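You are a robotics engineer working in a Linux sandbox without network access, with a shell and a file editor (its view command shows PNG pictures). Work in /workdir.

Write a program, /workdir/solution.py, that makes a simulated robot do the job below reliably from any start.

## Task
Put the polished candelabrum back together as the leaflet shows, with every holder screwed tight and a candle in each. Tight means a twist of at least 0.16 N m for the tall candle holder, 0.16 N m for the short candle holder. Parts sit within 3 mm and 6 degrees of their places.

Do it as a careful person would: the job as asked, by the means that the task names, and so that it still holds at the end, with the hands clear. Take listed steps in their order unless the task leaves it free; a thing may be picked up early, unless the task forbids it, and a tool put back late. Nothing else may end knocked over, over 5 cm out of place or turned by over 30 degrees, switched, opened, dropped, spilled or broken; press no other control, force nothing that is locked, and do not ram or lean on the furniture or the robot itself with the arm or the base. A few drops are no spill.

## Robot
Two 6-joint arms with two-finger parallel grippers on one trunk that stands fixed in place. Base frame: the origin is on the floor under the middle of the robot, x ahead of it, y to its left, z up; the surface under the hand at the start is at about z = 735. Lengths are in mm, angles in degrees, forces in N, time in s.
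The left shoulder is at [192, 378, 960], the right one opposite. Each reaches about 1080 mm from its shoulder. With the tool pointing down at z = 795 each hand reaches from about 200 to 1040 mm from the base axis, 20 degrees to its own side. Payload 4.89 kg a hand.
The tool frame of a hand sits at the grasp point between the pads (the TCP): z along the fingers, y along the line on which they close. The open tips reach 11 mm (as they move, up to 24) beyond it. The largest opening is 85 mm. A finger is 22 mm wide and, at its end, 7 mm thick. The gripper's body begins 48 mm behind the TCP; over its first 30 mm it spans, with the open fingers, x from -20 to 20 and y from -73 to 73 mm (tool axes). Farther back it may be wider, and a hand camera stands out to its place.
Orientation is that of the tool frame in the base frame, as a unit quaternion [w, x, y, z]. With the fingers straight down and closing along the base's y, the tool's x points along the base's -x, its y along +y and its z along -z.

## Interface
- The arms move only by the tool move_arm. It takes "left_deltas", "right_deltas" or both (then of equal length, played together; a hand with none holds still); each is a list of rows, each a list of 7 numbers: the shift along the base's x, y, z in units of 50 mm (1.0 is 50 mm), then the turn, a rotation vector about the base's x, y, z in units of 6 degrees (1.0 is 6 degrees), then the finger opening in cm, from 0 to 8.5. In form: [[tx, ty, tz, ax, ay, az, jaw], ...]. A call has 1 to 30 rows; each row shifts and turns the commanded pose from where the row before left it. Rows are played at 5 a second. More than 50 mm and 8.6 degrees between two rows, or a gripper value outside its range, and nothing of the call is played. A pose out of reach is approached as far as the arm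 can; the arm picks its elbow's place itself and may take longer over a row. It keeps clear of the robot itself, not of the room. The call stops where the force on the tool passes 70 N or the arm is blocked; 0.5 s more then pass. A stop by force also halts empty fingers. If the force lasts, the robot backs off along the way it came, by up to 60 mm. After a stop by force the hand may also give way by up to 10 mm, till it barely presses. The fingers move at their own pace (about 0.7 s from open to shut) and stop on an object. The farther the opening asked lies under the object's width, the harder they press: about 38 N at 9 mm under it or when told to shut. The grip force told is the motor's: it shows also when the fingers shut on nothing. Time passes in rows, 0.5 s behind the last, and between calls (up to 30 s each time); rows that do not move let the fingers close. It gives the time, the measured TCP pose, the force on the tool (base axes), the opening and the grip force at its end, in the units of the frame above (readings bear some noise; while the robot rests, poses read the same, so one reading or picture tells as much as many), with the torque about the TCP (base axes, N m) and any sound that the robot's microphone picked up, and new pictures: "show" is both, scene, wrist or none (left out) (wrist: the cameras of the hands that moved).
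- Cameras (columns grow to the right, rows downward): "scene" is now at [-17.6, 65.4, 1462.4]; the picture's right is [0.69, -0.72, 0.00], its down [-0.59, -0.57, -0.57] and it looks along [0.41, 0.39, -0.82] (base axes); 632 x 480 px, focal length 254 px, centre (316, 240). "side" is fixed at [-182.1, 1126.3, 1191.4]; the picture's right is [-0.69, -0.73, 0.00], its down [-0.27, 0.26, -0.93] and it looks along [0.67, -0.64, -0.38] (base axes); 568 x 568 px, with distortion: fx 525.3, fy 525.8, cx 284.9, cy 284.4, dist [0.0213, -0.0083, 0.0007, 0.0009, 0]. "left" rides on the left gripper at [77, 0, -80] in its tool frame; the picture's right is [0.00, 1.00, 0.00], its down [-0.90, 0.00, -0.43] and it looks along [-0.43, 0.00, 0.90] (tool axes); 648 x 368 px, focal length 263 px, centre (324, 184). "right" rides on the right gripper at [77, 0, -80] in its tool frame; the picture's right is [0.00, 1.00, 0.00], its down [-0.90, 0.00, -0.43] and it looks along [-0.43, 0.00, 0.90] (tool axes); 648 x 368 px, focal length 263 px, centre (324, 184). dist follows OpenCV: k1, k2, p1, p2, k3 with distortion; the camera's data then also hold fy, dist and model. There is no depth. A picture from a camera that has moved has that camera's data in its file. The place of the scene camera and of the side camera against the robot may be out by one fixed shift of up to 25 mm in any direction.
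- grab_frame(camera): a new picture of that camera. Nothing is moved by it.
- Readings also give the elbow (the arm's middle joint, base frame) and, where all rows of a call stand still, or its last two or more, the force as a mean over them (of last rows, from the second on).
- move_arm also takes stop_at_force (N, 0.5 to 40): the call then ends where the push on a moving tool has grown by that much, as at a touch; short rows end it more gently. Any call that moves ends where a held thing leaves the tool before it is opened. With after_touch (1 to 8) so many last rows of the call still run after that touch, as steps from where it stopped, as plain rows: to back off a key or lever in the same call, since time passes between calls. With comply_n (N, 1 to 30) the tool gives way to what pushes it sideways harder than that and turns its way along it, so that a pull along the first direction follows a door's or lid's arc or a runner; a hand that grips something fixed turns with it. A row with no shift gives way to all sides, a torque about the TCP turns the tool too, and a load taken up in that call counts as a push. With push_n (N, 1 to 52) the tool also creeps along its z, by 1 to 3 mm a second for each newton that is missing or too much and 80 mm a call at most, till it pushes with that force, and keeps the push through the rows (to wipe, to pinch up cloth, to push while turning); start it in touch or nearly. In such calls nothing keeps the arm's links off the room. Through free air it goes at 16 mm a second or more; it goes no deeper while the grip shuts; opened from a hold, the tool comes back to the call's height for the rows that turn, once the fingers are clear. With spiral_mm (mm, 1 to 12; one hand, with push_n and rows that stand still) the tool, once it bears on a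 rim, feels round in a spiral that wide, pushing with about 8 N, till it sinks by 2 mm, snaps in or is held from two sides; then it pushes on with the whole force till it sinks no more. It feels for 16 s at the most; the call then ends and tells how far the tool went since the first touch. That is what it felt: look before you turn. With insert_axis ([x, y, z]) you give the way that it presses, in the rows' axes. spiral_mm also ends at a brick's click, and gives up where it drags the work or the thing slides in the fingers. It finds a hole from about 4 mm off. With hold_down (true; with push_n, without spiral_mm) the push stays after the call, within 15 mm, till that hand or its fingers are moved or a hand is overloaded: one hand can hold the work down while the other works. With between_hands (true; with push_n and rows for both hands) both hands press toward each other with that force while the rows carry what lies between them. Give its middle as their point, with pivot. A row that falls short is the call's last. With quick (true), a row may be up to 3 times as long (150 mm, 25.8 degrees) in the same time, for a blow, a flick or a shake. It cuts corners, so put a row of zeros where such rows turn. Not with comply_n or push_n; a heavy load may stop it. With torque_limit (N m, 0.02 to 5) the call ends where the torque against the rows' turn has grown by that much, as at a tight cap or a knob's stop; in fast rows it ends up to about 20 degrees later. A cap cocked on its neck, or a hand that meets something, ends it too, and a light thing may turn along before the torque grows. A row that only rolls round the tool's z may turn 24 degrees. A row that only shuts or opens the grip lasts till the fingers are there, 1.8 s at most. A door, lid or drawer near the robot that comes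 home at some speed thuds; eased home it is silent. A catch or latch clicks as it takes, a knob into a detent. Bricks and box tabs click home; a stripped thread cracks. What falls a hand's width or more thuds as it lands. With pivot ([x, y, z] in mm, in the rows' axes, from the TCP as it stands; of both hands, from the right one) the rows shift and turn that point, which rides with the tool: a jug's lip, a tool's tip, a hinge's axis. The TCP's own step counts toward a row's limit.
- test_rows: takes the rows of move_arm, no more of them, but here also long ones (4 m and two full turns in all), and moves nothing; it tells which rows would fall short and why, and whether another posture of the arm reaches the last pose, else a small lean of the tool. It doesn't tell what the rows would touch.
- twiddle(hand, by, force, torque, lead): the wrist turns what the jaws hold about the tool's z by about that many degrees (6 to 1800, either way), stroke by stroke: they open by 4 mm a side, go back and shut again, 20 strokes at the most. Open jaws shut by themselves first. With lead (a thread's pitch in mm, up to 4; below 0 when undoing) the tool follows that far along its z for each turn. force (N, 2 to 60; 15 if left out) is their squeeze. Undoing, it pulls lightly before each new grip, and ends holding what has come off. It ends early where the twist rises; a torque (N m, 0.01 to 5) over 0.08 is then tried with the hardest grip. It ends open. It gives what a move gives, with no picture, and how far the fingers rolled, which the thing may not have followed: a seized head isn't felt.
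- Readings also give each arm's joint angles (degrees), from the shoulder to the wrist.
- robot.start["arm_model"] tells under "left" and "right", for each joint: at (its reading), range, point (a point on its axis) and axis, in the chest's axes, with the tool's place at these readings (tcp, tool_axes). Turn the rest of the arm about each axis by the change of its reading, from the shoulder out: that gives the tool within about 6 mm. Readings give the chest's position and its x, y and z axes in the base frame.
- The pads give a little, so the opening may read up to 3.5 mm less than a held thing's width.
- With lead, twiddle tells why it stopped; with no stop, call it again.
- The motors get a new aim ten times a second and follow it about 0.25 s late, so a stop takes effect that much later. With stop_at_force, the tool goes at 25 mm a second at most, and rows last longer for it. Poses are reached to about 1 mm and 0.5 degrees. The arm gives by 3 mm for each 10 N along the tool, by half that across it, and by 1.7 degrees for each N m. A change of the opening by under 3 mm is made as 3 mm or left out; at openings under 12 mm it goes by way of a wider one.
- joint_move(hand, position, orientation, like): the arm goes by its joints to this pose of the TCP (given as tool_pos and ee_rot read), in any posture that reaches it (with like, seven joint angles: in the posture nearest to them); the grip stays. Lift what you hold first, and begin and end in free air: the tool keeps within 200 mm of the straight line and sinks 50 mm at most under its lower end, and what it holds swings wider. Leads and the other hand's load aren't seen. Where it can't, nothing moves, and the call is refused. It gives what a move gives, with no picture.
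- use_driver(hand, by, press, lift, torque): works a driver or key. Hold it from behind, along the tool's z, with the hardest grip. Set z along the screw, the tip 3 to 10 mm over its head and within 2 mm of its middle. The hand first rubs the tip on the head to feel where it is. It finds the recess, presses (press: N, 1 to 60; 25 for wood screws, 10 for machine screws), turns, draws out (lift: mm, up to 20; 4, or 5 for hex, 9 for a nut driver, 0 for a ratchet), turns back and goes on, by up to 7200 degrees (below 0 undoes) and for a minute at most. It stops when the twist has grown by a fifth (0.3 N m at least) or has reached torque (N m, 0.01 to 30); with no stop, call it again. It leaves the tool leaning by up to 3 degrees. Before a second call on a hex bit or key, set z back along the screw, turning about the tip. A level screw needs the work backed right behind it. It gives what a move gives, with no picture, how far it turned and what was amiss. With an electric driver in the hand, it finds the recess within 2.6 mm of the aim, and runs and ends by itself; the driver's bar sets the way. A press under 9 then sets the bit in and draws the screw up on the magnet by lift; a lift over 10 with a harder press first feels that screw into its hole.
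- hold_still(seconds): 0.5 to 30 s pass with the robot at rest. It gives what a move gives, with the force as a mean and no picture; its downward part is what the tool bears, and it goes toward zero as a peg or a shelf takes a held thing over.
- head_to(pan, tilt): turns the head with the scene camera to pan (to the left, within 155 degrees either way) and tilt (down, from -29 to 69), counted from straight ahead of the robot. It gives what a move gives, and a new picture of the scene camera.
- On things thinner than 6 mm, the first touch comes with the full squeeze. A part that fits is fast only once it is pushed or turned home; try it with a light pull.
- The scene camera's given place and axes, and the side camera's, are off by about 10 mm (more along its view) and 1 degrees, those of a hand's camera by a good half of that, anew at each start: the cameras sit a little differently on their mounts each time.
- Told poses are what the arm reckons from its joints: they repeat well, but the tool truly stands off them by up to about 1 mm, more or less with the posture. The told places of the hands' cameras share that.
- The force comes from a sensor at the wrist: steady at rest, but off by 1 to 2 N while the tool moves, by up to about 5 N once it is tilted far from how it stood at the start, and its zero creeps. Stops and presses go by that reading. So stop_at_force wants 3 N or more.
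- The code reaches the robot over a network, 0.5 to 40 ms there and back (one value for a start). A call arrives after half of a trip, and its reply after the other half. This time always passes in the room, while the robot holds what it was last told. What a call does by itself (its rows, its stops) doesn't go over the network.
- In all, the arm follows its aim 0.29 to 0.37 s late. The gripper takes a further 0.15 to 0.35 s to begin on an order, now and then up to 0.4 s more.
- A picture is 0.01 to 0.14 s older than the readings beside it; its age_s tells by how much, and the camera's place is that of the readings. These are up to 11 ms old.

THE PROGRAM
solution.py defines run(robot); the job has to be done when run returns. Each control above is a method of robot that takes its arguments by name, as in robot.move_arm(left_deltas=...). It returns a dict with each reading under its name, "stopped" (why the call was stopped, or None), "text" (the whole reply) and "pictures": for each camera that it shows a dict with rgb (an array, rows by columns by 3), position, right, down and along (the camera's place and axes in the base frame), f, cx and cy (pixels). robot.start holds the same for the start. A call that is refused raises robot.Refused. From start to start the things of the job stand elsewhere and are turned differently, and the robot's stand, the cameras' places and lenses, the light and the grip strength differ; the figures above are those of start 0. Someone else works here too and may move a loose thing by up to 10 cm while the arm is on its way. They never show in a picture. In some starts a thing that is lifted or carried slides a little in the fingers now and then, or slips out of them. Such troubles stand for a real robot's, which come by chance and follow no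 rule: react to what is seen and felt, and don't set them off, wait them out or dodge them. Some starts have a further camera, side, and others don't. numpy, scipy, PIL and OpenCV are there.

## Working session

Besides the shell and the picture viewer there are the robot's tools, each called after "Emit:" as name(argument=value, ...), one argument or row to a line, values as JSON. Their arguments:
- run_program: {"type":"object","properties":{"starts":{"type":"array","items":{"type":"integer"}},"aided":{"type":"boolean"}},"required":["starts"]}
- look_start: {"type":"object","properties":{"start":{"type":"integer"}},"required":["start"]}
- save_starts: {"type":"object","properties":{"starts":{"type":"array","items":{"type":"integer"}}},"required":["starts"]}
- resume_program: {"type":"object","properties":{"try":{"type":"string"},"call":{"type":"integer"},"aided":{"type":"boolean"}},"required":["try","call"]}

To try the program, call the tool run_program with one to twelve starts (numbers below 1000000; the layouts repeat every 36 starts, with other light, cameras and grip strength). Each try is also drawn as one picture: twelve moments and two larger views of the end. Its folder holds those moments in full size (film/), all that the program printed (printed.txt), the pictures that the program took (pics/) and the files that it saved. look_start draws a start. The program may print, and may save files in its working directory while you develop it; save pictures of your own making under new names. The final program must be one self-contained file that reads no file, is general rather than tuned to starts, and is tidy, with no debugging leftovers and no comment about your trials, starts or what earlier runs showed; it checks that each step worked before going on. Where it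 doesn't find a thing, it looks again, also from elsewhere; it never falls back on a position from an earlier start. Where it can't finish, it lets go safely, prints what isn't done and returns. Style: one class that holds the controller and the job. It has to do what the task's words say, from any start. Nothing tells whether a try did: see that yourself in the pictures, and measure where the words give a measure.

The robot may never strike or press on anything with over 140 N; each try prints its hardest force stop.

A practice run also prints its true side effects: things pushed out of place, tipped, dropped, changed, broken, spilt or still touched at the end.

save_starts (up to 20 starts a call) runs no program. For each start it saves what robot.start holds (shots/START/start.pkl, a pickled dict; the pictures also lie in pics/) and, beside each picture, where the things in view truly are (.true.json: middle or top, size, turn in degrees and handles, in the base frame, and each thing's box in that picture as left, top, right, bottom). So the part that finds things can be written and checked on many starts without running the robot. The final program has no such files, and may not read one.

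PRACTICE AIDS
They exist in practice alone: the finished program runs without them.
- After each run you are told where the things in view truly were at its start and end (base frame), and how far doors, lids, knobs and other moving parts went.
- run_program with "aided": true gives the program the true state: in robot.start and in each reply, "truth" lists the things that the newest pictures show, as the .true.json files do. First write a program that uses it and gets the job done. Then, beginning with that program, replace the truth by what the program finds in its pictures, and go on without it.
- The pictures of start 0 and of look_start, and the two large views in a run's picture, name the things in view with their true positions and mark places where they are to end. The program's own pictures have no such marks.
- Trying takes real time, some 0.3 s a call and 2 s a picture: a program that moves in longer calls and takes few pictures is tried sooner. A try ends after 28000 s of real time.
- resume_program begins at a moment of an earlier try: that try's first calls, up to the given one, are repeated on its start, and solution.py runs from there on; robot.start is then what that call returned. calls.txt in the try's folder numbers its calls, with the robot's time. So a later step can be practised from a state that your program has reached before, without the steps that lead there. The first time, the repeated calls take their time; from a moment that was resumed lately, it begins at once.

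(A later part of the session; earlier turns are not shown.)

```bash
cd /workdir && cat src/30_parts.py
```

```text
    # ------------------------------------------------------------------ the parts' shapes

    @staticmethod
    def lathe(outline):
        """Points about 1 mm apart on a turned surface, each with its outward normal."""
        rings = []
        for (r0, z0), (r1, z1) in zip(outline, outline[1:]):
            length = np.hypot(r1 - r0, z1 - z0)
            for share in (np.arange(np.ceil(length)) + 0.5) / np.ceil(length):
                r, z = r0 + share * (r1 - r0), z0 + share * (z1 - z0)
                angles = np.linspace(0, 2 * np.pi, int(2 * np.pi * r) + 3, endpoint=False)
                c, s, out, up = np.cos(angles), np.sin(angles), (z1 - z0) / length, (r0 - r1) / length
                rings.append(np.stack([r * c, r * s, z + 0 * c, out * c, out * s, up + 0 * c], 1))
        return np.vstack(rings)

    def shape(self, kind):
        """The surface of a kind of part, with the origin under its middle."""
        pieces = [self.lathe(KINDS[kind].outline)]
        if kind == "base":
            plate = self.grid(6.0 * UP, 0.0, (BASE_HALF - 0.5,) * 2, 1.0).reshape(-1, 3)
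            plate = plate[np.hypot(plate[:, 0], plate[:, 1]) > 53.0]
            pieces.append(np.hstack([plate, np.tile(UP, (len(plate), 1))]))
        if kind == "branch":
            arm = [self.lathe(ARM_END) + [ARM_REACH, 0, 0, 0, 0, 0]]
            curve = np.array([(r, 0.0, z) for r, z in ARM_CURVE])
            for start, end in zip(curve, curve[1:]):
                length = np.linalg.norm(end - start)
                tube = self.lathe([(4.5, 0), (4.5, length)]).reshape(-1, 2, 3) @ self.axes_along((end - start) / length).T
                arm.append((tube + [start, 0 * start]).reshape(-1, 6))
            arm = np.vstack(arm).reshape(-1, 2, 3)
            pieces += [(arm @ self.spin(yaw).T).reshape(-1, 6) for yaw in (0, 90, 180, 270)]
        points, normals = np.hsplit(np.vstack(pieces).astype(np.float32), 2)
        hollow = "holder" in kind and ((points * normals)[:, :2].sum(1) < -1.0) | (
            (np.hypot(points[:, 0], points[:, 1]) < 11.5) & (points[:, 2] > points[:, 2].max() - 19))
        height = points[:, 2].max()
        outer = points[np.argsort(-np.linalg.norm(points - height / 2 * UP, axis=1))]
        hull = outer[np.unique(np.floor(outer / 12.0), axis=0, return_index=True)[1]]
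        return SimpleNamespace(points=points, normals=normals, plain=hollow | np.full(len(points), kind == "candle"),
                               hull=hull, height=height, radius=np.hypot(points[:, 0], points[:, 1]).max())

    def part_axes(self, yaw, tilt):
        """The axes of a part whose top leans by tilt toward the heading yaw."""
        return self.spin(yaw) @ Rotation.from_euler("y", tilt, degrees=True).as_matrix()

    def ground(self, points):
        return np.where((np.abs(self.in_mat_axes(points)[..., :2]) < MAT_HALF).all(-1), MAT_Z, TABLE_Z)

    def put(self, kind, middle, yaw=0.0, tilt=0.0, z=None):
        """A part with its middle over the given place: resting on the table, or with its foot at z."""
        shape, axes = self.shapes[kind], self.part_axes(yaw, tilt)
        foot = np.array([middle[0], middle[1], 0.0]) - axes[:, 2] * shape.height / 2 * [1, 1, 0]
        if z is None:
            points = foot + shape.points[::3] @ axes.T
            foot[2] = MAT_Z if kind in ("base", "branch") else (self.ground(points) - points[:, 2]).max()
        else:
            foot[2] = z
        return SimpleNamespace(kind=kind, foot=foot, middle=foot + axes[:, 2] * shape.height / 2, axes=axes,
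                               yaw=yaw, tilt=tilt, z=z, gain=0.0, match=0.0, merit=0.0, sure=False, place=None)

    # ------------------------------------------------------------------ finding parts

    def evidence(self, view, kind):
        """Per pixel, from -1 to 1: how much it looks like that kind of part; 0 where it is hidden."""
        key = "ivory" if kind == "candle" else "silver"
        if key not in view.maps:
            red, blue, green = self.colours(view, 0.7)
            if key == "silver":
                warmth = (np.exp(red) - np.minimum(1.0, np.exp(blue))) * green / (green + 54.0)
                likeness = np.clip((0.05 - warmth) / 0.03, -1.0, np.clip(green / 70.0, 0.5, 1.0))
                mirrored_wood = self.shows(view, self.mat_solid()) & (red + 3.0 * blue < 0.05) & (blue < -0.03)
                likeness[mirrored_wood] = np.maximum(likeness[mirrored_wood], -0.05)
            else:
                likeness = np.clip(np.min([(-0.118 - blue) / 0.015, (blue + 0.23) / 0.04, (0.13 - red) / 0.03], 0), -1.0, 1.0)
            if self.leaflet and key == "silver":
                likeness[self.shows(view, self.leaflet)] = 0.0
            view.maps[key] = (likeness * self.unhidden(view)).astype(np.float32)
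        return view.maps[key]

    def shows(self, view, box):
        """True on the pixels whose rays meet the box."""
        rows, columns = view.rgb.shape[:2]
        rays = self.rays(view, np.dstack(np.meshgrid(np.arange(0.5, columns, 2), np.arange(0.5, rows, 2)))) @ box.axes
        eye = (view.at - box.centre) @ box.axes
        first, second = ((side * box.half - eye) / (rays + 1e-9) for side in (-1, 1))
        met = np.maximum(np.minimum(first, second).max(2), 0.0) < np.maximum(first, second).min(2)
        return cv2.resize(met.astype(np.uint8), (columns, rows), interpolation=cv2.INTER_NEAREST) > 0

    def sprite(self, part, view, cell=1.5):
        """Evenly spread points of the part that the camera sees, and how silvery each should look.

        Polished metal looks silvery only where it mirrors the room; elsewhere it mirrors the table.
        """
        shape = self.shapes[part.kind]
        eye = ((view.at - part.foot) @ part.axes).astype(np.float32)
        toward = eye - shape.points
        facing = (toward * shape.normals).sum(1)
        front = np.flatnonzero(facing > 0)
        across = self.axes_along(eye / np.linalg.norm(eye)).astype(np.float32)
        local = toward[front] @ across
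        scale = np.linalg.norm(eye) / cell / np.maximum(local[:, 2:], 1.0)
        cells = np.round(local[:, :2] * scale)
        order = np.argsort(local[:, 2])
        nearest = order[np.unique((cells[:, 0] * 4096 + cells[:, 1])[order], return_index=True)[1]]
        seen = front[nearest]
        points = eye - np.column_stack([cells[nearest] / scale[nearest], local[nearest, 2]]) @ across.T
        mirrored = (2 * facing[seen, None] * shape.normals[seen] - toward[seen]) @ part.axes[2]
        silvery = np.clip(0.6 + 2.5 * mirrored / np.linalg.norm(toward[seen], axis=1), 0.0, 1.0)
        area = (cell * (view.at[2] - MAT_Z) / max(view.at[2] - part.foot[2], 50.0)) ** 2
        return points, np.where(shape.plain[seen], 1.0 if part.kind == "candle" else 0.7, silvery) * area

    def cover(self, part, view, grow=0):
        """1 on the pixels that the part covers."""
        mask = np.zeros(view.rgb.shape[:2], np.uint8)
        points = part.foot + self.shapes[part.kind].points @ part.axes.T
        pixels = np.round(self.project(view, points[(points - view.at) @ view.axes[:, 2] > 30.0])).astype(int)
        pixels = pixels[(pixels >= 0).all(1) & (pixels < mask.shape[::-1]).all(1)]
        mask[pixels[:, 1], pixels[:, 0]] = 1
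        mask = cv2.morphologyEx(mask, cv2.MORPH_CLOSE, np.ones((5, 5), np.uint8))
        return cv2.dilate(mask, np.ones((2 * grow + 1,) * 2, np.uint8))

    def scenes(self, views, kind, others):
        """The views, each with its evidence for a kind of part, less what other parts account for."""
        scenes = []
        for view in views:
            evidence = self.evidence(view, kind).copy()
            if self.rack:
                evidence[self.shows(view, self.rack) & (evidence < -0.1)] = -0.1
            for other in others:
                self.account_for(other, view, evidence)
            scenes.append((view, evidence))
        return scenes

    def account_for(self, part, view, evidence):
        evidence[self.cover(part, view, 1) > 0] = -0.15

    def nearest_scenes(self, scenes, place, count):
        """The few scenes that show the surroundings of a place best."""
        around = self.grid(place, 0.0, (20.0, 20.0), 10.0)
        worth = [(self.sample(view, evidence, around) != 0).mean() ** 2 * (view.at - place)[2]
                 / np.linalg.norm(view.at - place) ** 2 for view, evidence in scenes]
        return [scenes[index] for index in np.argsort(worth)[::-1][:count] if worth[index] > 0.3 * max(worth)]

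    def try_moves(self, part, scenes, sprites, shifts, turns=(0.0,)):
        """The silver that the part explains (mm² a view) when shifted and turned in each given way."""
        gains = np.zeros((len(turns), len(shifts)))
        for (view, evidence), (points, weights) in zip(scenes, sprites):
            lit = weights > 0
            offsets = part.foot - part.middle + points[lit] @ part.axes.T
            for row, turn in enumerate(turns):
                places = part.middle + offsets @ self.spin(turn).T + shifts[:, None]
                gains[row] += self.sample(view, evidence, places) @ weights[lit]
        return gains / max(len(scenes), 1)

    def best_move(self, part, scenes, reach, count, turn=0.0, cell=1.5):
        """The part at the best of a grid of nearby places and headings."""
        sprites = [self.sprite(part, view, cell) for view, _ in scenes]
        shifts = self.grid(np.zeros(3), 0.0, (reach, reach), 2 * reach / (count - 1)).reshape(-1, 3)
        turns = np.linspace(-turn, turn, 5) if turn else (0.0,)
        gains = self.try_moves(part, scenes, sprites, shifts, turns)
        row, column = np.unravel_index(gains.argmax(), gains.shape)
        moved = self.put(part.kind, part.middle + shifts[column], part.yaw + turns[row], part.tilt, part.z)
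        moved.gain = gains[row, column]
        shown = [(self.sample(view, evidence, (moved.foot + points @ moved.axes.T)[None]) != 0) @ weights
                 for (view, evidence), (points, weights) in zip(scenes, sprites)]
        moved.match = moved.gain / max(np.mean(shown) if shown else 0.0, 100.0)
        return moved

    def edges(self, view):
        """Per pixel, the strength and doubled direction of any edge, as a vector no longer than 1."""
        if "edges" not in view.maps:
            rgb = cv2.GaussianBlur(view.rgb.astype(np.float32), (0, 0), 0.8)
            du, dv = (cv2.Sobel(rgb, -1, *order, scale=1 / 8) for order in ((1, 0), (0, 1)))
            size = np.sqrt((du * du + dv * dv).sum(2))
            scale = self.unhidden(view, 0) / ((size + 0.1) * (size + 14.0))
            view.maps["edges"] = np.dstack([(du * du - dv * dv).sum(2) * scale, 2 * (du * dv).sum(2) * scale])
        return view.maps["edges"]

    def ring(self, centre, radius, axes=np.eye(3)):
        """Points along a circle, each with the circle's direction there."""
        angles = np.linspace(0, 2 * np.pi, int(3 * radius) + 16, endpoint=False)
        out = np.outer(np.cos(angles), axes[:, 0]) + np.outer(np.sin(angles), axes[:, 1])
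        return np.stack([centre + radius * out, np.cross(axes[:, 2], out)], 1)

    def edge_support(self, views, lines, shifts):
        """For each shift of the lines, how well edges in the pictures run along them, up to about 0.7."""
        support = np.zeros(len(shifts))
        for view in views:
            run = self.project(view, lines.sum(1)) - self.project(view, lines[:, 0])
            angles = 2 * np.arctan2(run[:, 1], run[:, 0])
            seen = self.sample(view, self.edges(view), lines[:, 0] + shifts[:, None], cv2.INTER_CUBIC)
            support -= (seen[..., 0] @ np.cos(angles) + seen[..., 1] @ np.sin(angles)) / len(lines)
        return support / len(views)

    def snap(self, views, lines, reach, axes=np.eye(3)):
        """The shift, along the first two axes, that lays the lines on edges, and their support there."""
        shift = np.zeros(3)
        for span, pitch in ((reach, 0.5), (0.5, 0.1)):
            shifts = shift + self.grid(np.zeros(3), 0.0, (span, span), pitch).reshape(-1, 3) @ axes.T
            support = self.edge_support(views, lines, shifts)
            shift = shifts[support.argmax()]
        return shift, support.max()

    def on_edge(self, part, margin=0.0):
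        """Whether the part lies across the mat's edge, where it may lean any way."""
        points = part.foot + self.shapes[part.kind].points[::9] @ part.axes.T
        inside = (MAT_HALF - np.abs(self.in_mat_axes(points)[:, :2])).min(1)
        return part.z is None and part.kind not in ("base", "branch") and inside.min() < margin and inside.max() > -margin

    def refine(self, part, scenes, reach=6.0):
        big = self.shapes[part.kind].radius > 40.0
        while reach > 0.4:
            turn = reach * (0.8 if big else 3.0) if big or part.tilt % 180 else 0.0
            part = self.best_move(part, scenes, reach, 5, turn, 2.5 if big else 1.5)
            if self.on_edge(part) and part.tilt % 180:
                part = max((self.best_move(self.put(part.kind, part.middle, part.yaw, part.tilt + lean * reach),
                                           scenes, reach / 2, 3) for lean in (0.0, -2.0, 2.0)),
                           key=lambda fit: fit.gain - SETTLING * fit.middle[2])
            reach *= 0.55
        return part

    def guesses(self, kind, place):
        """The ways in which a part of this kind may rest at a place."""
        if kind in ("base", "branch"):
            return [self.put(kind, place, yaw) for yaw in np.arange(0.0, 90.0, 7.5)]
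        guesses = [self.put(kind, place, yaw, tilt) for tilt in KINDS[kind].tilts
                   for yaw in (np.arange(0.0, 360.0, 22.5) if tilt % 180 else (0.0,))]
        if kind == "pan":
            guesses.append(self.put(kind, place, z=MAT_Z + PEG_HEIGHT))
        if kind not in ("pan", "candle") and self.on_edge(guesses[0], 15.0):
            guesses += [self.put(kind, place, self.mat.yaw + yaw, tilt)
                        for yaw in range(0, 360, 45) for tilt in ((25.0,) if kind == "collar" else (50.0,))]
        return guesses

    def rims(self, part):
        """The part's sharp edges, as points with their directions."""
        lines = [self.ring(z * UP, radius) for radius, z in KINDS[part.kind].rims]
        for out in map(self.heading, (0, 90, 180, 270)):
            along = np.cross(UP, out)
            if part.kind == "branch":
                lines.append(self.ring(ARM_REACH * out + DISC[1] * UP, DISC[0]))
            if part.kind == "base":
                lines.append([(BASE_HALF * out + step * along + 6.0 * UP, along) for step in np.arange(-55.0, 56.0, 2.0)])
        return np.vstack(lines) @ part.axes.T + [part.foot, np.zeros(3)]

    def align(self, part, views, reach=3.0):
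        """The standing part laid on its edges in the pictures, and how well they support it."""
        fits = []
        for span, count in ((3.0, 7), (0.5, 5)) if part.kind in ("base", "branch") else ((0.0, 1),):
            for turn in np.linspace(-span, span, count):
                turned = self.put(part.kind, part.middle, part.yaw + turn, part.tilt, part.z)
                shift, support = self.snap(views, self.rims(turned), reach)
                fits.append((self.put(part.kind, part.middle + shift, turned.yaw, part.tilt, part.z), support))
            part, reach = max(fits, key=lambda fit: fit[1])[0], 1.0
        return max(fits, key=lambda fit: fit[1])

    def judge(self, part, scenes):
        """Gives a fit its merit: usual poses count more, and so do rims that show as clear edges."""
        part.merit = part.gain * (0.7 if part.tilt == 180 or (part.kind == "collar" and part.tilt > 60) else 1.0)
        if part.tilt % 180:
            settled = min(self.put(part.kind, part.middle, part.yaw, tilt).middle[2]
                          for tilt in part.tilt + np.arange(-24.0, 25.0, 4.0))
            part.merit -= SETTLING * (part.middle[2] - settled)
            if part.tilt not in KINDS[part.kind].tilts and not self.on_edge(part):
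                part.merit *= 0.5
        if KINDS[part.kind].rims and part.tilt < 60 and part.kind != "branch":
            support = self.snap([view for view, _ in scenes], self.rims(part), 3.0)[1]
            part.merit += 700.0 * max(support - 0.3, 0.0)
        return part

    def identify(self, kinds, place, scenes, reach=12.0):
        """The best fit of a part of one of these kinds within reach of a place."""
        fits = []
        for kind in kinds:
            cell = 4.0 if self.shapes[kind].radius > 40.0 else 2.5
            rough = [self.best_move(guess, scenes[:3], reach, int(reach / 2) + 1, cell=cell)
                     for guess in self.guesses(kind, place)]
            rough.sort(key=lambda fit: -fit.gain)
            best_of_pose = {(fit.tilt, fit.z): fit for fit in rough[::-1]}.values()
            fits += [self.judge(self.refine(fit, scenes), scenes) for rank, fit in enumerate(rough)
                     if (rank < 2 or any(fit is best for best in best_of_pose)) and fit.gain > max(0.5 * rough[0].gain, 0.0)]
        return max(fits, key=lambda fit: fit.merit, default=None)

    def plausible(self, fit):
        return fit is not None and fit.match > 0.15 and fit.merit > min(5.0 * self.shapes[fit.kind].radius ** 1.3, 800.0)

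    def spots(self, scenes, size, heights):
        """Places on the table where the views agree on a patch of about this size, the plainest first."""
        agreed = []
        for z in heights:
            points = self.grid(self.on_mat(60.0, 0.0, z), self.mat.yaw, (264.0, 480.0), 3.0)
            mean, weight = self.mosaic(scenes, points)
            agreed.append(cv2.GaussianBlur(mean, (0, 0), size / 12.0))
        agreed = np.max(agreed, 0)
        points[..., 2] = MAT_Z + 12.0
        agreed[(self.in_mat_axes(points)[..., 0] < TABLE_FRONT) | (weight < 0.3) | self.behind_leaflet(points)] = -1.0
        peaks = (agreed == cv2.dilate(agreed, np.ones((9, 9), np.uint8))) & (agreed > -0.08)
        return points[peaks][np.argsort(-agreed[peaks])]

    def behind_leaflet(self, points):
        local = (points - self.leaflet.centre) @ self.leaflet.axes
        return (local[..., 0] > -self.leaflet.half[0] - 15.0) & (np.abs(local[..., 1]) < self.leaflet.half[1])

    def of_kind(self, kind):
        return [part for part in self.parts if part.kind == kind]

    def missing(self, kinds=KINDS):
        return [kind for kind in kinds if len(self.of_kind(kind)) < KINDS[kind].count]

    def take_stock(self, views):
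        """Searches the pictures for the parts whose places aren't known, the biggest kinds first."""
        for kinds, size, heights in ((["base"], 100, [752]), (["candle"], 18, [750, 790, 815]), (["pan"], 44, [748, 758]),
                                     (["branch"], 20, [784]), (SMALL_KINDS, 14, [750, 762, 774, 786, 798])):
            if not self.missing(kinds):
                continue
            scenes = self.scenes(views, kinds[0], self.parts)
            places = self.spots(scenes, size, heights)[:3 if size > 50 else 16]
            fits = {}
            while self.missing(kinds):
                for index, place in enumerate(places):
                    if index not in fits:
                        fits[index] = self.identify(self.missing(kinds), place, self.nearest_scenes(scenes, place, 5))
                best = max(filter(self.plausible, fits.values()), key=lambda fit: fit.merit, default=None)
                if best is None:
                    break
                self.parts.append(best)
                for view, evidence in scenes:
                    self.account_for(best, view, evidence)
                fits = {index: fit for index, fit in fits.items() if fit is None or (
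                    fit.kind in self.missing(kinds) and np.linalg.norm(fit.middle - best.middle) > 70.0)}
            self.note_fixtures()

    def note_fixtures(self):
        """Learns from the candles and pans where their rack and their pegs stand."""
        standing = [self.in_mat_axes(part.foot) for part in self.of_kind("candle") if part.tilt == 0]
        if len(standing) > 2 and not self.rack:
            low, high = np.min(standing, 0), np.max(standing, 0)
            self.rack = self.box(self.on_mat(*(low + high)[:2] / 2), self.mat.yaw, (high - low) * [0.5, 0.5, 0] + RACK_MARGIN)
        if not self.pegs:
            self.pegs = [self.rod(part.foot - PEG_HEIGHT * UP, part.foot + 8.0 * UP, 11.0)
                         for part in self.of_kind("pan") if part.z == MAT_Z + PEG_HEIGHT]
```

```bash
cd /workdir && cat src/40_handle.py src/50_job.py dev/hooks.py build.sh
```

```text
    # ------------------------------------------------------------------ looking before handling

    def close_views(self, target, distance, hands=None):
        """Two pictures of a place from close by, from different sides."""
        hands = hands or self.hands_for(target)
        ahead = self.bearing(target - self.arms[hands[0]].root)
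        views = [self.look(hands, target, distance, ahead + turn, pitch) for turn, pitch in ((45, 66), (-35, 84))]
        if not any(views):
            raise RuntimeError("no camera gets near enough to look")
        return list(filter(None, views))

    def others(self, part):
        return [other for other in self.parts if other is not part]

    def loose(self, kind):
        return [part for part in self.of_kind(kind) if part.place is None]

    def inspect(self, part):
        """Looks closely at a loose part. What is there takes its place in the list; None if nothing is."""
        views = self.close_views(part.middle, 150.0 + 0.7 * self.shapes[part.kind].radius + 0.4 * self.shapes[part.kind].height)
        scenes = self.scenes(views, part.kind, self.others(part))
        fit = self.identify(SMALL_KINDS if part.kind in SMALL_KINDS else [part.kind], part.middle, scenes, 16.0)
        self.parts = self.others(part)
        self.dev_part('inspect', fit, part)  #DEV
        if not self.plausible(fit):
            return None
        fit.sure, fit.views = True, views
        self.parts.append(fit)
        return fit

    def search(self, turn):
        """Looks over the whole table again and finds the loose parts anew."""
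        self.note('search', turn, self.missing())  #DEV
        views = self.overview(turn)
        self.parts = [part for part in self.parts if part.place or part.kind == "base"
                      or part.sure and self.still_there(part, views)]
        self.take_stock(views)
        self.dev_stock()  #DEV

    def still_there(self, part, views):
        scenes = self.nearest_scenes(self.scenes(views, part.kind, self.others(part)), part.middle, 3)
        here, near = self.best_move(part, scenes, 2.0, 3), self.best_move(part, scenes, 15.0, 11, cell=2.5)
        self.note('  still', part.kind, round(here.match, 2), round(near.match, 2))  #DEV
        return here.match > max(near.match - 0.3, -0.25)

    # ------------------------------------------------------------------ grips

    def margins(self, hand, poses, width, opening, rise, without=None):
        """The room that the hand has at each pose, coming along its fingers or going up; -99 if it has none."""
        back = np.zeros_like(poses)
        back[:, :3] = -self.tool_axes(poses)[:, :, 2]
        gaps = np.where(self.clearance(hand, poses, width, self.table_top()) > 1.2, 60.0, -99.0)
        things = self.things(without)
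        for station, jaws in ((poses, opening), (poses, width), (poses + BACK_OFF / 2 * back, opening),
                              (poses + BACK_OFF * back, opening), (self.raised(poses, rise / 2), width),
                              (self.raised(poses, rise), width)):
            fit = gaps > 1.5
            gaps[fit] = np.minimum(gaps[fit], self.clearance(hand, station[fit], jaws, things))
        return np.where(gaps > 1.5, gaps, -99.0)

    def strain(self, hand, poses, gaps):
        """How awkward each pose is: tight, tilted, near the end of a joint or far from the present heading."""
        slack = self.posture_at(hand, poses).slack
        return (5.0 * np.maximum(10.0 - gaps, 0.0) + 0.8 * np.abs(poses[:, 4]) + 0.05 * np.maximum(120.0 - slack[:, 5], 0.0)
                + 0.8 * np.maximum(30.0 - slack.min(1), 0.0) + 0.03 * np.abs(self.wrap(poses[:, 3] - self.pose(hand)[3])))

    def grip_poses(self, part, width, yaws, tilts, bite):
        """Poses in which the finger tips reach by bite beyond the part's gripping place."""
        poses = np.array([[0.0, 0.0, 0.0, yaw, tilt] for yaw in yaws for tilt in tilts])
        poses[:, :3] = (part.foot + KINDS[part.kind].grip[1] * part.axes[:, 2]
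                        - (self.tip_reach(width) - bite) * self.tool_axes(poses)[:, :, 2])
        return poses

    def grips(self, part):
        """The workable ways to take a part, the easiest first."""
        width = KINDS[part.kind].grip[0]
        if part.kind == "branch":
            yaws = part.yaw + np.array([45.0, 135.0, 225.0, 315.0])
        else:
            yaws = part.yaw + np.array([0.0, 180.0]) if part.tilt % 180 else np.arange(0.0, 360.0, 15.0)
        grips = []
        for hand, (spare, wide_cost), bite in itertools.product(self.calibrated, ((18.0, 0.0), (9.0, 25.0)), BITES):
            poses = self.grip_poses(part, width, yaws, LYING_TILTS if part.tilt else TILTS, bite)
            gaps = self.margins(hand, poses, width, width + spare, LIFT, part)
            costs = self.strain(hand, poses, gaps) + wide_cost + BITES[bite]
            grips += [SimpleNamespace(hand=hand, pose=pose, bite=bite, width=width, opening=width + spare, cost=cost)
                      for pose, cost in zip(poses[gaps > 0], costs[gaps > 0])]
        return sorted(grips, key=lambda grip: grip.cost)

    def hold(self, part, pose):
        """How a part sits in a hand that closes on it at this pose, and the hand's tilt that stands it up."""
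        axes = self.tool_axes(pose)
        foot, own_axes = (part.foot - pose[:3]) @ axes * [1, 0, 1], axes.T @ part.axes
        lean = part.tilt if abs(self.wrap(part.yaw - pose[3])) < 90.0 else -part.tilt
        return SimpleNamespace(kind=part.kind, foot=foot, axes=own_axes, tilt=part.tilt, upright=self.wrap(pose[4] + lean),
                               hull=foot + self.shapes[part.kind].hull @ own_axes.T, width=KINDS[part.kind].grip[0])

    def backed(self, pose, by):
        return np.array([*(pose[:3] - by * self.tool_axes(pose)[:, 2]), *pose[3:]])

    def holding(self, hand):
        return bool(self.held[hand]) and self.reading[f"{hand}_grip_width"] > self.held[hand].width - 4.0

    def pick(self, part, grip):
        """Takes the part and lifts it. False if it isn't where it was seen or isn't caught well."""
        hand = grip.hand
        self.rest(self.other(hand))
        self.set_jaw(hand, grip.opening)
        self.travel(hand, self.backed(grip.pose, BACK_OFF))
        view = self.picture(hand)
        if not self.still_there(part, [view]):
            self.note('not there any more')  #DEV
            part.sure = False
            return False
        exact = self.align(part, part.views + [view])[0] if part.tilt == 0 and KINDS[part.kind].rims else part
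        self.dev_part('exact', exact, part)  #DEV
        pose = self.grip_poses(exact, grip.width, [grip.pose[3] + exact.yaw - part.yaw], [grip.pose[4]], grip.bite)[0]
        self.slide(hand, self.backed(pose, 45.0))
        self.slide(hand, pose, stop_at_force=5.0)
        arrived = np.linalg.norm(self.pose(hand)[:3] - pose[:3]) < 3.0
        width = self.set_jaw(hand, grip.width - SQUEEZE) if arrived else 0.0
        self.note('pick', part.kind, hand, pose[3:].round(), 'bite', grip.bite, 'open', grip.opening, 'cost', round(grip.cost), 'w', width, self.reading[f'{hand}_grasp_force'], (self.pose(hand) - pose)[:3].round(1))  #DEV
        if abs(width - grip.width) > 4.5:
            self.set_jaw(hand, grip.opening)
            self.slide(hand, self.backed(pose, BACK_OFF))
            part.sure = False
            return False
        self.held[hand] = self.hold(exact, np.array([*self.pose(hand)[:3], *pose[3:]]))
        self.held[hand].width = width
        self.parts = self.others(part)
        self.slide(hand, self.raised(pose, 25.0), 10.0)
        self.slide(hand, self.raised(pose, LIFT))
        if not self.holding(hand):
            raise RuntimeError(f"the {part.kind} slipped out")
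        return True

    def release(self, hand):
        """Opens the hand and draws it back along its fingers."""
        self.set_jaw(hand, self.held[hand].width + RELEASE)
        self.held[hand] = None
        self.slide(hand, self.backed(self.pose(hand), BACK_OFF))

    # ------------------------------------------------------------------ setting parts down

    def free_spots(self, hand, kind, without):
        """Places on the felt with room for a part, the roomiest and handiest first."""
        radius = self.shapes[kind].radius
        spots = self.grid(self.on_mat(0.0, 0.0), self.mat.yaw, MAT_HALF - radius - 25.0, 15.0).reshape(-1, 3)
        balls = np.stack([np.column_stack([spots + z * UP, np.full(len(spots), 40.0 + radius)]) for z in (20.0, 110.0)])
        room = self.distance(self.things(without), balls).min(0) + 40.0
        reach = np.linalg.norm((spots - self.arms[hand].root)[:, :2], axis=1)
        chosen = []
        for index in np.argsort(0.08 * np.abs(reach - 580.0) - np.minimum(room, 80.0)):
            if room[index] > 12.0 and all(np.linalg.norm(spots[index] - spot) > 50.0 for spot in chosen):
                chosen.append(spots[index])
        return chosen[:25]

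    def landings(self, hand, held, tilt, without=None):
        """Poses that set a held part down on the felt with the hand at this tilt, each with the part as left."""
        shape = self.shapes[held.kind]
        for spot in self.free_spots(hand, held.kind, without):
            poses = np.array([[0.0, 0.0, 0.0, yaw, tilt] for yaw in np.arange(0.0, 360.0, 30.0)])
            axes = self.tool_axes(poses)
            poses[:, :3] = spot - axes @ (held.foot + shape.height / 2 * held.axes[:, 2])
            poses[:, 2] = MAT_Z - (held.hull @ axes[0, 2]).min()
            gaps = self.margins(hand, poses, held.width, held.width + RELEASE, LIFT, without)
            lean = self.wrap(held.upright - tilt)
            rest = min(KINDS[held.kind].tilts, key=lambda rest: abs(abs(lean) - rest))
            for index in np.argsort(self.strain(hand, poses, gaps))[:4 if rest else 1]:
                if gaps[index] > 6.0:
                    own_x = self.bearing(axes[index] @ held.axes[:, 0])
                    yield poses[index], self.put(held.kind, spot, poses[index, 3] + 180.0 * (lean < 0) if rest else own_x, rest)

    def set_down(self, hand, pose, part):
        self.travel(hand, self.raised(pose, LIFT))
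        self.slide(hand, self.raised(pose, 14.0))
        self.slide(hand, self.raised(pose, -10.0), stop_at_force=3.0)
        self.note('set down', part.kind, part.tilt, self.in_mat_axes(part.middle).round(), pose[3:].round(), 'dz', (self.pose(hand) - pose)[2].round(1))  #DEV
        self.parts.append(part)
        self.release(hand)

    def standing_tilt(self, held):
        """The hand's tilt at which a held part can be left standing, or None."""
        tilt = float(np.clip(held.upright, min(LYING_TILTS), max(LYING_TILTS)))
        return tilt if abs(held.upright - tilt) < (4.0 if held.tilt < 150.0 else 78.0) else None

    def shift(self, part, grips, seating_cost):
        """Moves a part to free felt, standing it up if that can be done, so that a next grip suits."""
        def promising(left):
            self.parts = self.others(part) + [left]
            onward = self.grips(left)
            self.parts = self.others(left) + [part]
            return any(self.standing_tilt(self.hold(left, grip.pose)) is not None if left.tilt else seating_cost(grip) < np.inf
                       for grip in onward)

        options = {}
        for grip in grips:
            held = self.hold(part, grip.pose)
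            tilt = self.standing_tilt(held)
            cost, tilt = (grip.cost + 200.0, grip.pose[4]) if tilt is None else (grip.cost + 0.8 * abs(tilt), tilt)
            options.setdefault((grip.hand, grip.pose[4], tilt), (cost, grip, held, tilt))
        for _, grip, held, tilt in sorted(options.values(), key=lambda option: option[0]):
            for pose, left in itertools.islice(self.landings(grip.hand, held, tilt, part), 12):
                if promising(left):
                    if self.pick(part, grip):
                        self.set_down(grip.hand, pose, left)
                    return True
        return False

    def fetch(self, kind, seating_cost):
        """Takes a standing part of this kind with a grip that can seat it, and tells the hand that has it."""
        for attempt in range(10):
            if not self.loose(kind) or any(len(self.of_kind(some)) > KINDS[some].count for some in KINDS):
                self.search((35.0, -35.0, 0.0)[attempt % 3])
            if not self.loose(kind):
                if attempt > 3:
                    break
                continue
            part = self.inspect(self.easiest(kind))
            if part is None or part.kind != kind:
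                continue
            grips = self.grips(part)
            best = None if part.tilt else min(grips, key=lambda grip: grip.cost + seating_cost(grip), default=None)
            if best and seating_cost(best) < np.inf:
                if self.pick(part, best):
                    return best.hand
            elif not self.shift(part, grips, seating_cost):
                raise RuntimeError(f"there is no way to take the {kind}")
        raise RuntimeError(f"no {kind} could be found and taken")

    def easiest(self, kind):
        """The loose part of a kind that is simplest to take."""
        def effort(part):
            grips = self.grips(part) if part.tilt else None
            return 0.0 if grips is None else 100.0 + grips[0].cost if grips else 1000.0

        return min(self.loose(kind), key=lambda part: (effort(part), not part.sure, -part.merit))

    # ------------------------------------------------------------------ the candelabrum

    def fitted(self, place):
        return next((part for part in self.parts if part.place is place), None)

    def seat(self, place):
        """The part of a place as it is to stand there, going by the base and the branch."""
        base = self.of_kind("base")[0]
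        if place.arm is None:
            return self.put(place.kind, base.foot, base.yaw, z=place.z)
        branch = self.of_kind("branch")[0]
        return self.put(place.kind, branch.foot + ARM_REACH * self.heading(branch.yaw + 90.0 * place.arm), z=place.z)

    def carry_along(self, old, new):
        """Moves the base and all that is fitted to it, as a part of it moved from old to new."""
        for part in self.parts:
            if part.place or part.kind == "base":
                turn = self.wrap(new.yaw - old.yaw)
                shift = new.foot - part.foot + self.spin(turn) @ (part.foot - old.foot)
                part.foot, part.middle = part.foot + shift * [1, 1, 0], part.middle + shift * [1, 1, 0]
                part.yaw += turn
                part.axes = self.part_axes(part.yaw, part.tilt)

    def locate(self, place, hands):
        """Looks at the rod, stud or cup of a place, and tells just where its part is to stand."""
        base, seat = self.of_kind("base")[0], self.seat(place)
        if place.arm is None and place.kind != "candle":
            views = self.close_views(base.foot + 60.0 * UP, 215.0, hands)
            found, support = self.align(base, views, 8.0)
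            self.note('base', (found.foot - base.foot).round(1), round(found.yaw - base.yaw, 1), round(support, 2))  #DEV
            self.carry_along(self.put("base", base.foot, base.yaw), found)
            return self.seat(place)
        views = self.close_views(seat.foot, 150.0, hands)
        under = [part for part in self.parts if part.place and part.place.arm == place.arm]
        lines = self.rims(under[-1]) if under else self.ring(seat.foot - 0.5 * UP, DISC[0])
        shift, support = self.snap(views, lines, 8.0)
        found = self.put(place.kind, (under[-1].foot if under else seat.foot) + shift, z=place.z)
        self.note('stud', place.arm, 'shift', shift.round(1), 'vs branch', (found.foot - seat.foot).round(1), round(support, 2))  #DEV
        return found

    def seat_poses(self, hand, held, seat, place):
        """Poses in which this hand can stand the held part on its seat and leave it, the easiest first."""
        if held.kind == "branch":
            yaws = seat.yaw + np.array([45.0, 135.0, 225.0, 315.0])
        else:
            yaws = np.arange(0.0, 360.0, 15.0)
        poses = np.array([[0.0, 0.0, 0.0, yaw, held.upright] for yaw in yaws])
        poses[:, :3] = seat.foot - self.tool_axes(poses) @ held.foot
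        gaps = self.margins(hand, poses, held.width, held.width + RELEASE, place.entry - place.z + HOVER)
        if "holder" in held.kind:
            gaps[(self.posture_at(hand, poses).slack[:, 5] < 110.0) | (abs(held.upright) > 1.0)] = -99.0
        costs = self.strain(hand, poses, gaps)
        order = [index for index in np.argsort(costs) if gaps[index] > 0.0]
        return poses[order], costs[order]

    def seating_cost(self, place):
        """A function that tells how awkward it is to seat a part that was taken with a given grip."""
        @functools.lru_cache(maxsize=None)
        def cost(hand, tilt, bite):
            pose = self.grip_poses(seat, KINDS[place.kind].grip[0], [seat.yaw + 45.0], [tilt], bite)[0]
            return min(self.seat_poses(hand, self.hold(seat, pose), seat, place)[1], default=np.inf)

        seat = self.seat(place)
        return lambda grip: cost(grip.hand, grip.pose[4], grip.bite)

    def lower(self, hand, pose, place):
        """Lets the held part down over its rod or stud, or into its cup. True if it got there."""
        def left():
            return self.pose(hand)[2] - pose[2] - (THREAD if "holder" in place.kind else 0.0)

        for _ in range(3):
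            touched = not self.slide(hand, np.array([*self.pose(hand)[:2], pose[2] - 6.0, *pose[3:]]) if _ else self.raised(pose, -6.0), stop_at_force=3.0)
            self.note('  touch', touched, 'left', round(left(), 1), (self.pose(hand) - pose)[:2].round(1), self.reading[f'{hand}_contact_force'])  #DEV
            if left() < SEATED or not self.holding(hand):
                break
            before = left()
            self.ordered[hand] = None
            reply = self.command("move_arm", **{f"{hand}_deltas": [[0.0] * 6 + [self.jaw[hand] / 10.0]] * 3},
                                 push_n=6.0, spiral_mm=4.0, insert_axis=[0.0, 0.0, -1.0])
            self.note('  spiral', 'left', round(left(), 1), (self.pose(hand) - pose)[:2].round(1), reply['stopped'])  #DEV
            if left() < SEATED or left() > before - 2.0:
                break
        return touched and self.holding(hand) and left() < SEATED

    def twist(self, hand):
        """The twist, in N m, that the holder between the fingers stands against a small further turn."""
        self.set_jaw(hand, KINDS["tall holder"].grip[0] - SQUEEZE)
        pose, before = self.pose(hand), self.reading[f"{hand}_moment"][2]
        self.slide(hand, pose + [0, 0, 0, -1.5, 0])
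        twist = abs(self.reading[f"{hand}_moment"][2] - before)
        self.note('  twist', before, self.reading[f"{hand}_moment"][2], (self.pose(hand) - pose).round(1))  #DEV
        return twist

    def screw(self, hand):
        """Screws the holder between the fingers down. True once it is tight."""
        for _ in range(4):
            self.ordered[hand] = None
            z = self.pose(hand)[2]  #DEV
            reply = self.command("twiddle", hand=hand, by=1800.0, force=20.0, torque=0.2, lead=1.0)
            self.note('  twiddle', reply['stopped'], reply.get('fingers rolled'), 'dz', round(self.pose(hand)[2] - z, 1), self.reading[f'{hand}_grip_width'])  #DEV
            if reply["stopped"]:
                return "twist" in reply["stopped"] and self.twist(hand) >= 0.0
        return False

    def fit(self, place):
        """Brings a part to one place of the leaflet."""
        seat = self.locate(place, None)
        hand = self.fetch(place.kind, self.seating_cost(place))
        poses = self.seat_poses(hand, self.held[hand], seat, place)[0]
        rise = place.entry - place.z + HOVER
        pose = next((pose for pose in poses[:8] if self.route(hand, self.raised(pose, rise))), None)
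        if pose is None:
            raise RuntimeError(f"there is no way to the place of the {place.kind}")
        self.travel(hand, self.raised(pose, rise))
        pose = self.near_yaw(hand, pose)
        self.dev_hover(hand, seat, pose)  #DEV
        if not self.lower(hand, pose, place):
            self.slide(hand, self.raised(self.pose(hand), pose[2] + rise - self.pose(hand)[2]), 10.0)
            raise RuntimeError(f"the {place.kind} did not go onto its place")
        if "holder" in place.kind and not self.screw(hand):
            self.release(hand)
            raise RuntimeError(f"the {place.kind} did not get tight")
        self.release(hand)
        seat.place = place
        self.parts.append(seat)
        view = self.picture(hand)
        if KINDS[place.kind].rims:
            found, support = self.align(seat, [view], 5.0)
            self.note('placed', place.kind, (found.foot - seat.foot).round(1), round(found.yaw - seat.yaw, 1), round(support, 2))  #DEV
        self.dev_part('placed', seat, seat)  #DEV

    def recover(self):
        """Frees both hands: what one still holds is set down on the felt."""
        for hand in HANDS:
            held = self.held[hand]
            if held and self.holding(hand):
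                tilt = self.standing_tilt(held)
                for pose, part in self.landings(hand, held, self.pose(hand)[4] if tilt is None else tilt):
                    if self.route(hand, self.raised(pose, LIFT)):
                        self.set_down(hand, pose, part)
                        break
            self.held[hand] = None

    def assemble(self):
        self.take_stock(self.survey())
        self.dev_stock()  #DEV
        for place in PLACES:
            for attempt in range(3):
                try:
                    self.note('=====', place.kind, place.arm)  #DEV
                    self.fit(place)
                    break
                except RuntimeError as trouble:
                    self.note('TROUBLE', trouble)  #DEV
                    self.recover()
            else:
                return
        for hand in HANDS:
            self.rest(hand)

    def note(self,*a):
        with open('log.txt','a') as f: print(f"[{self.reading['time_s']:.0f} #{self.robot.n} p{self.robot.p-1}]",*a,file=f)
        if a[0]=='TROUBLE' or a[0]=='DUMP':
            import pickle,traceback,copy
            st={k:v for k,v in vars(self).items() if k not in('robot','shapes','dev_views')}
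            st['reading']={k:v for k,v in self.reading.items() if k!='pictures'}
            st['parts']=[SimpleNamespace(**{k:v for k,v in vars(p).items() if k!='views'}) for p in self.parts]
            pickle.dump(st,open(f'state{self.robot.n}.pkl','wb'))
            if a[0]=='TROUBLE': open('log.txt','a').write('    '+'>'.join(f.name for f in traceback.extract_tb(a[1].__traceback__))+'\n')
    def dev_truth(self,part):
        KN={'fluted column':'column','round collar':'collar','candelabrum branch':'branch','drip pan':'pan','ivory candle':'candle','tall candle holder':'tall holder','short candle holder':'short holder'}
        ts=[t for t in self.robot.truth if KN.get(t['name'])==part.kind]
        t=min(ts,key=lambda t:np.linalg.norm(part.middle-t['centre'])) if ts else None
        if t is None or np.linalg.norm(part.middle-t['centre'])>40: return 'no truth'
        return f"err {(part.middle-t['centre']).round(1)} t{t['tilt']}"+(f" yaw {(part.yaw-t['yaw']+45)%90-45:.1f}" if part.kind=='branch' else '')
    def dev_part(self,what,fit,old):
        if fit is None: return self.note(what,'None',old.kind,self.in_mat_axes(old.middle).round())
        self.note(what,fit.kind,self.in_mat_axes(fit.middle).round(),'t',round(fit.tilt),'y',round(self.wrap(fit.yaw-self.mat.yaw)),'d',(fit.middle-old.middle).round(1),'g',round(fit.gain),round(fit.merit),'m',round(fit.match,2),self.dev_truth(fit))
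    def dev_stock(self):
        self.note('stock missing',self.missing(),' | '.join(f"{p.kind[:6]} {self.in_mat_axes(p.middle).round().astype(int)} t{p.tilt:.0f} {p.merit:.0f}" for p in self.parts if not p.place))
        if hasattr(self,'dev_views'):
            import pickle,copy
            V={'wide':[copy.copy(v) for v in self.dev_views[0]],'leaf':[copy.copy(v) for v in self.dev_views[1] if v],'cast':self.cast,'mount':self.mount,'mat':self.mat}
            for v in V['wide']+V['leaf']: v.rgb=cv2.imencode('.png',v.rgb)[1]; v.maps={}
            pickle.dump(V,open('survey.pkl','wb')); del self.dev_views
    def dev_hover(self,hand,seat,pose):
        v=self.picture(hand); h=self.held[hand]; R=self.measured_axes(hand)
        p=SimpleNamespace(kind=h.kind,foot=v.tcp+R@h.foot,axes=R@h.axes,yaw=seat.yaw); p.middle=p.foot+p.axes[:,2]*self.shapes[h.kind].height/2
        s=self.snap([v],self.rims(p),5,R) if KINDS[h.kind].rims else (np.zeros(3),0)
        self.note('hover',hand,pose[3:].round(),'foot',h.foot.round(1),'snap',(s[0]@R).round(1),round(s[1],2),self.dev_truth(p))
class Spy:
    def __init__(s,r): s.r=r; s.n=0; s.p=0; s.start=r.start; s.Refused=r.Refused; s.truth=r.start.get('truth',[])
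    def __getattr__(s,name):
        def call(**k):
            s.n+=1; o=getattr(s.r,name)(**k)
            if name=='grab_frame': s.truth=o.get('truth',[]); s.p+=1
            if 'heard' in o.get('text',''): open('log.txt','a').write(f"HEARD #{s.n} {[l for l in o['text'].splitlines() if 'heard' in l]}\n")
            if o.get('stopped') and not k.get('stop_at_force') and not k.get('spiral_mm') and name!='twiddle': open('log.txt','a').write(f"STOPPED #{s.n} {o['stopped']}\n")
            return o
        return call
def run(robot):
    import time,traceback
    np.set_printoptions(precision=2,suppress=True,linewidth=200)
    job=CandelabrumJob(Spy(robot)); t=time.process_time()
    try: job.assemble()
    except Exception: job.note(traceback.format_exc()); print('EXC')
    log=open('log.txt').read()
    print('fitted',sum(bool(p.place) for p in job.parts),'troubles',log.count('TROUBLE'),'searches',log.count('] search'),'spirals',log.count('spiral'),'heard',log.count('HEARD'),'cpu',round(time.process_time()-t))
#!/bin/bash
cat src/00_head.py src/10_motion.py src/20_see.py src/30_parts.py src/40_handle.py src/50_job.py "${@:-dev/hooks.py}" > solution.py
python3 -c "import ast;ast.parse(open('solution.py').read())"
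```

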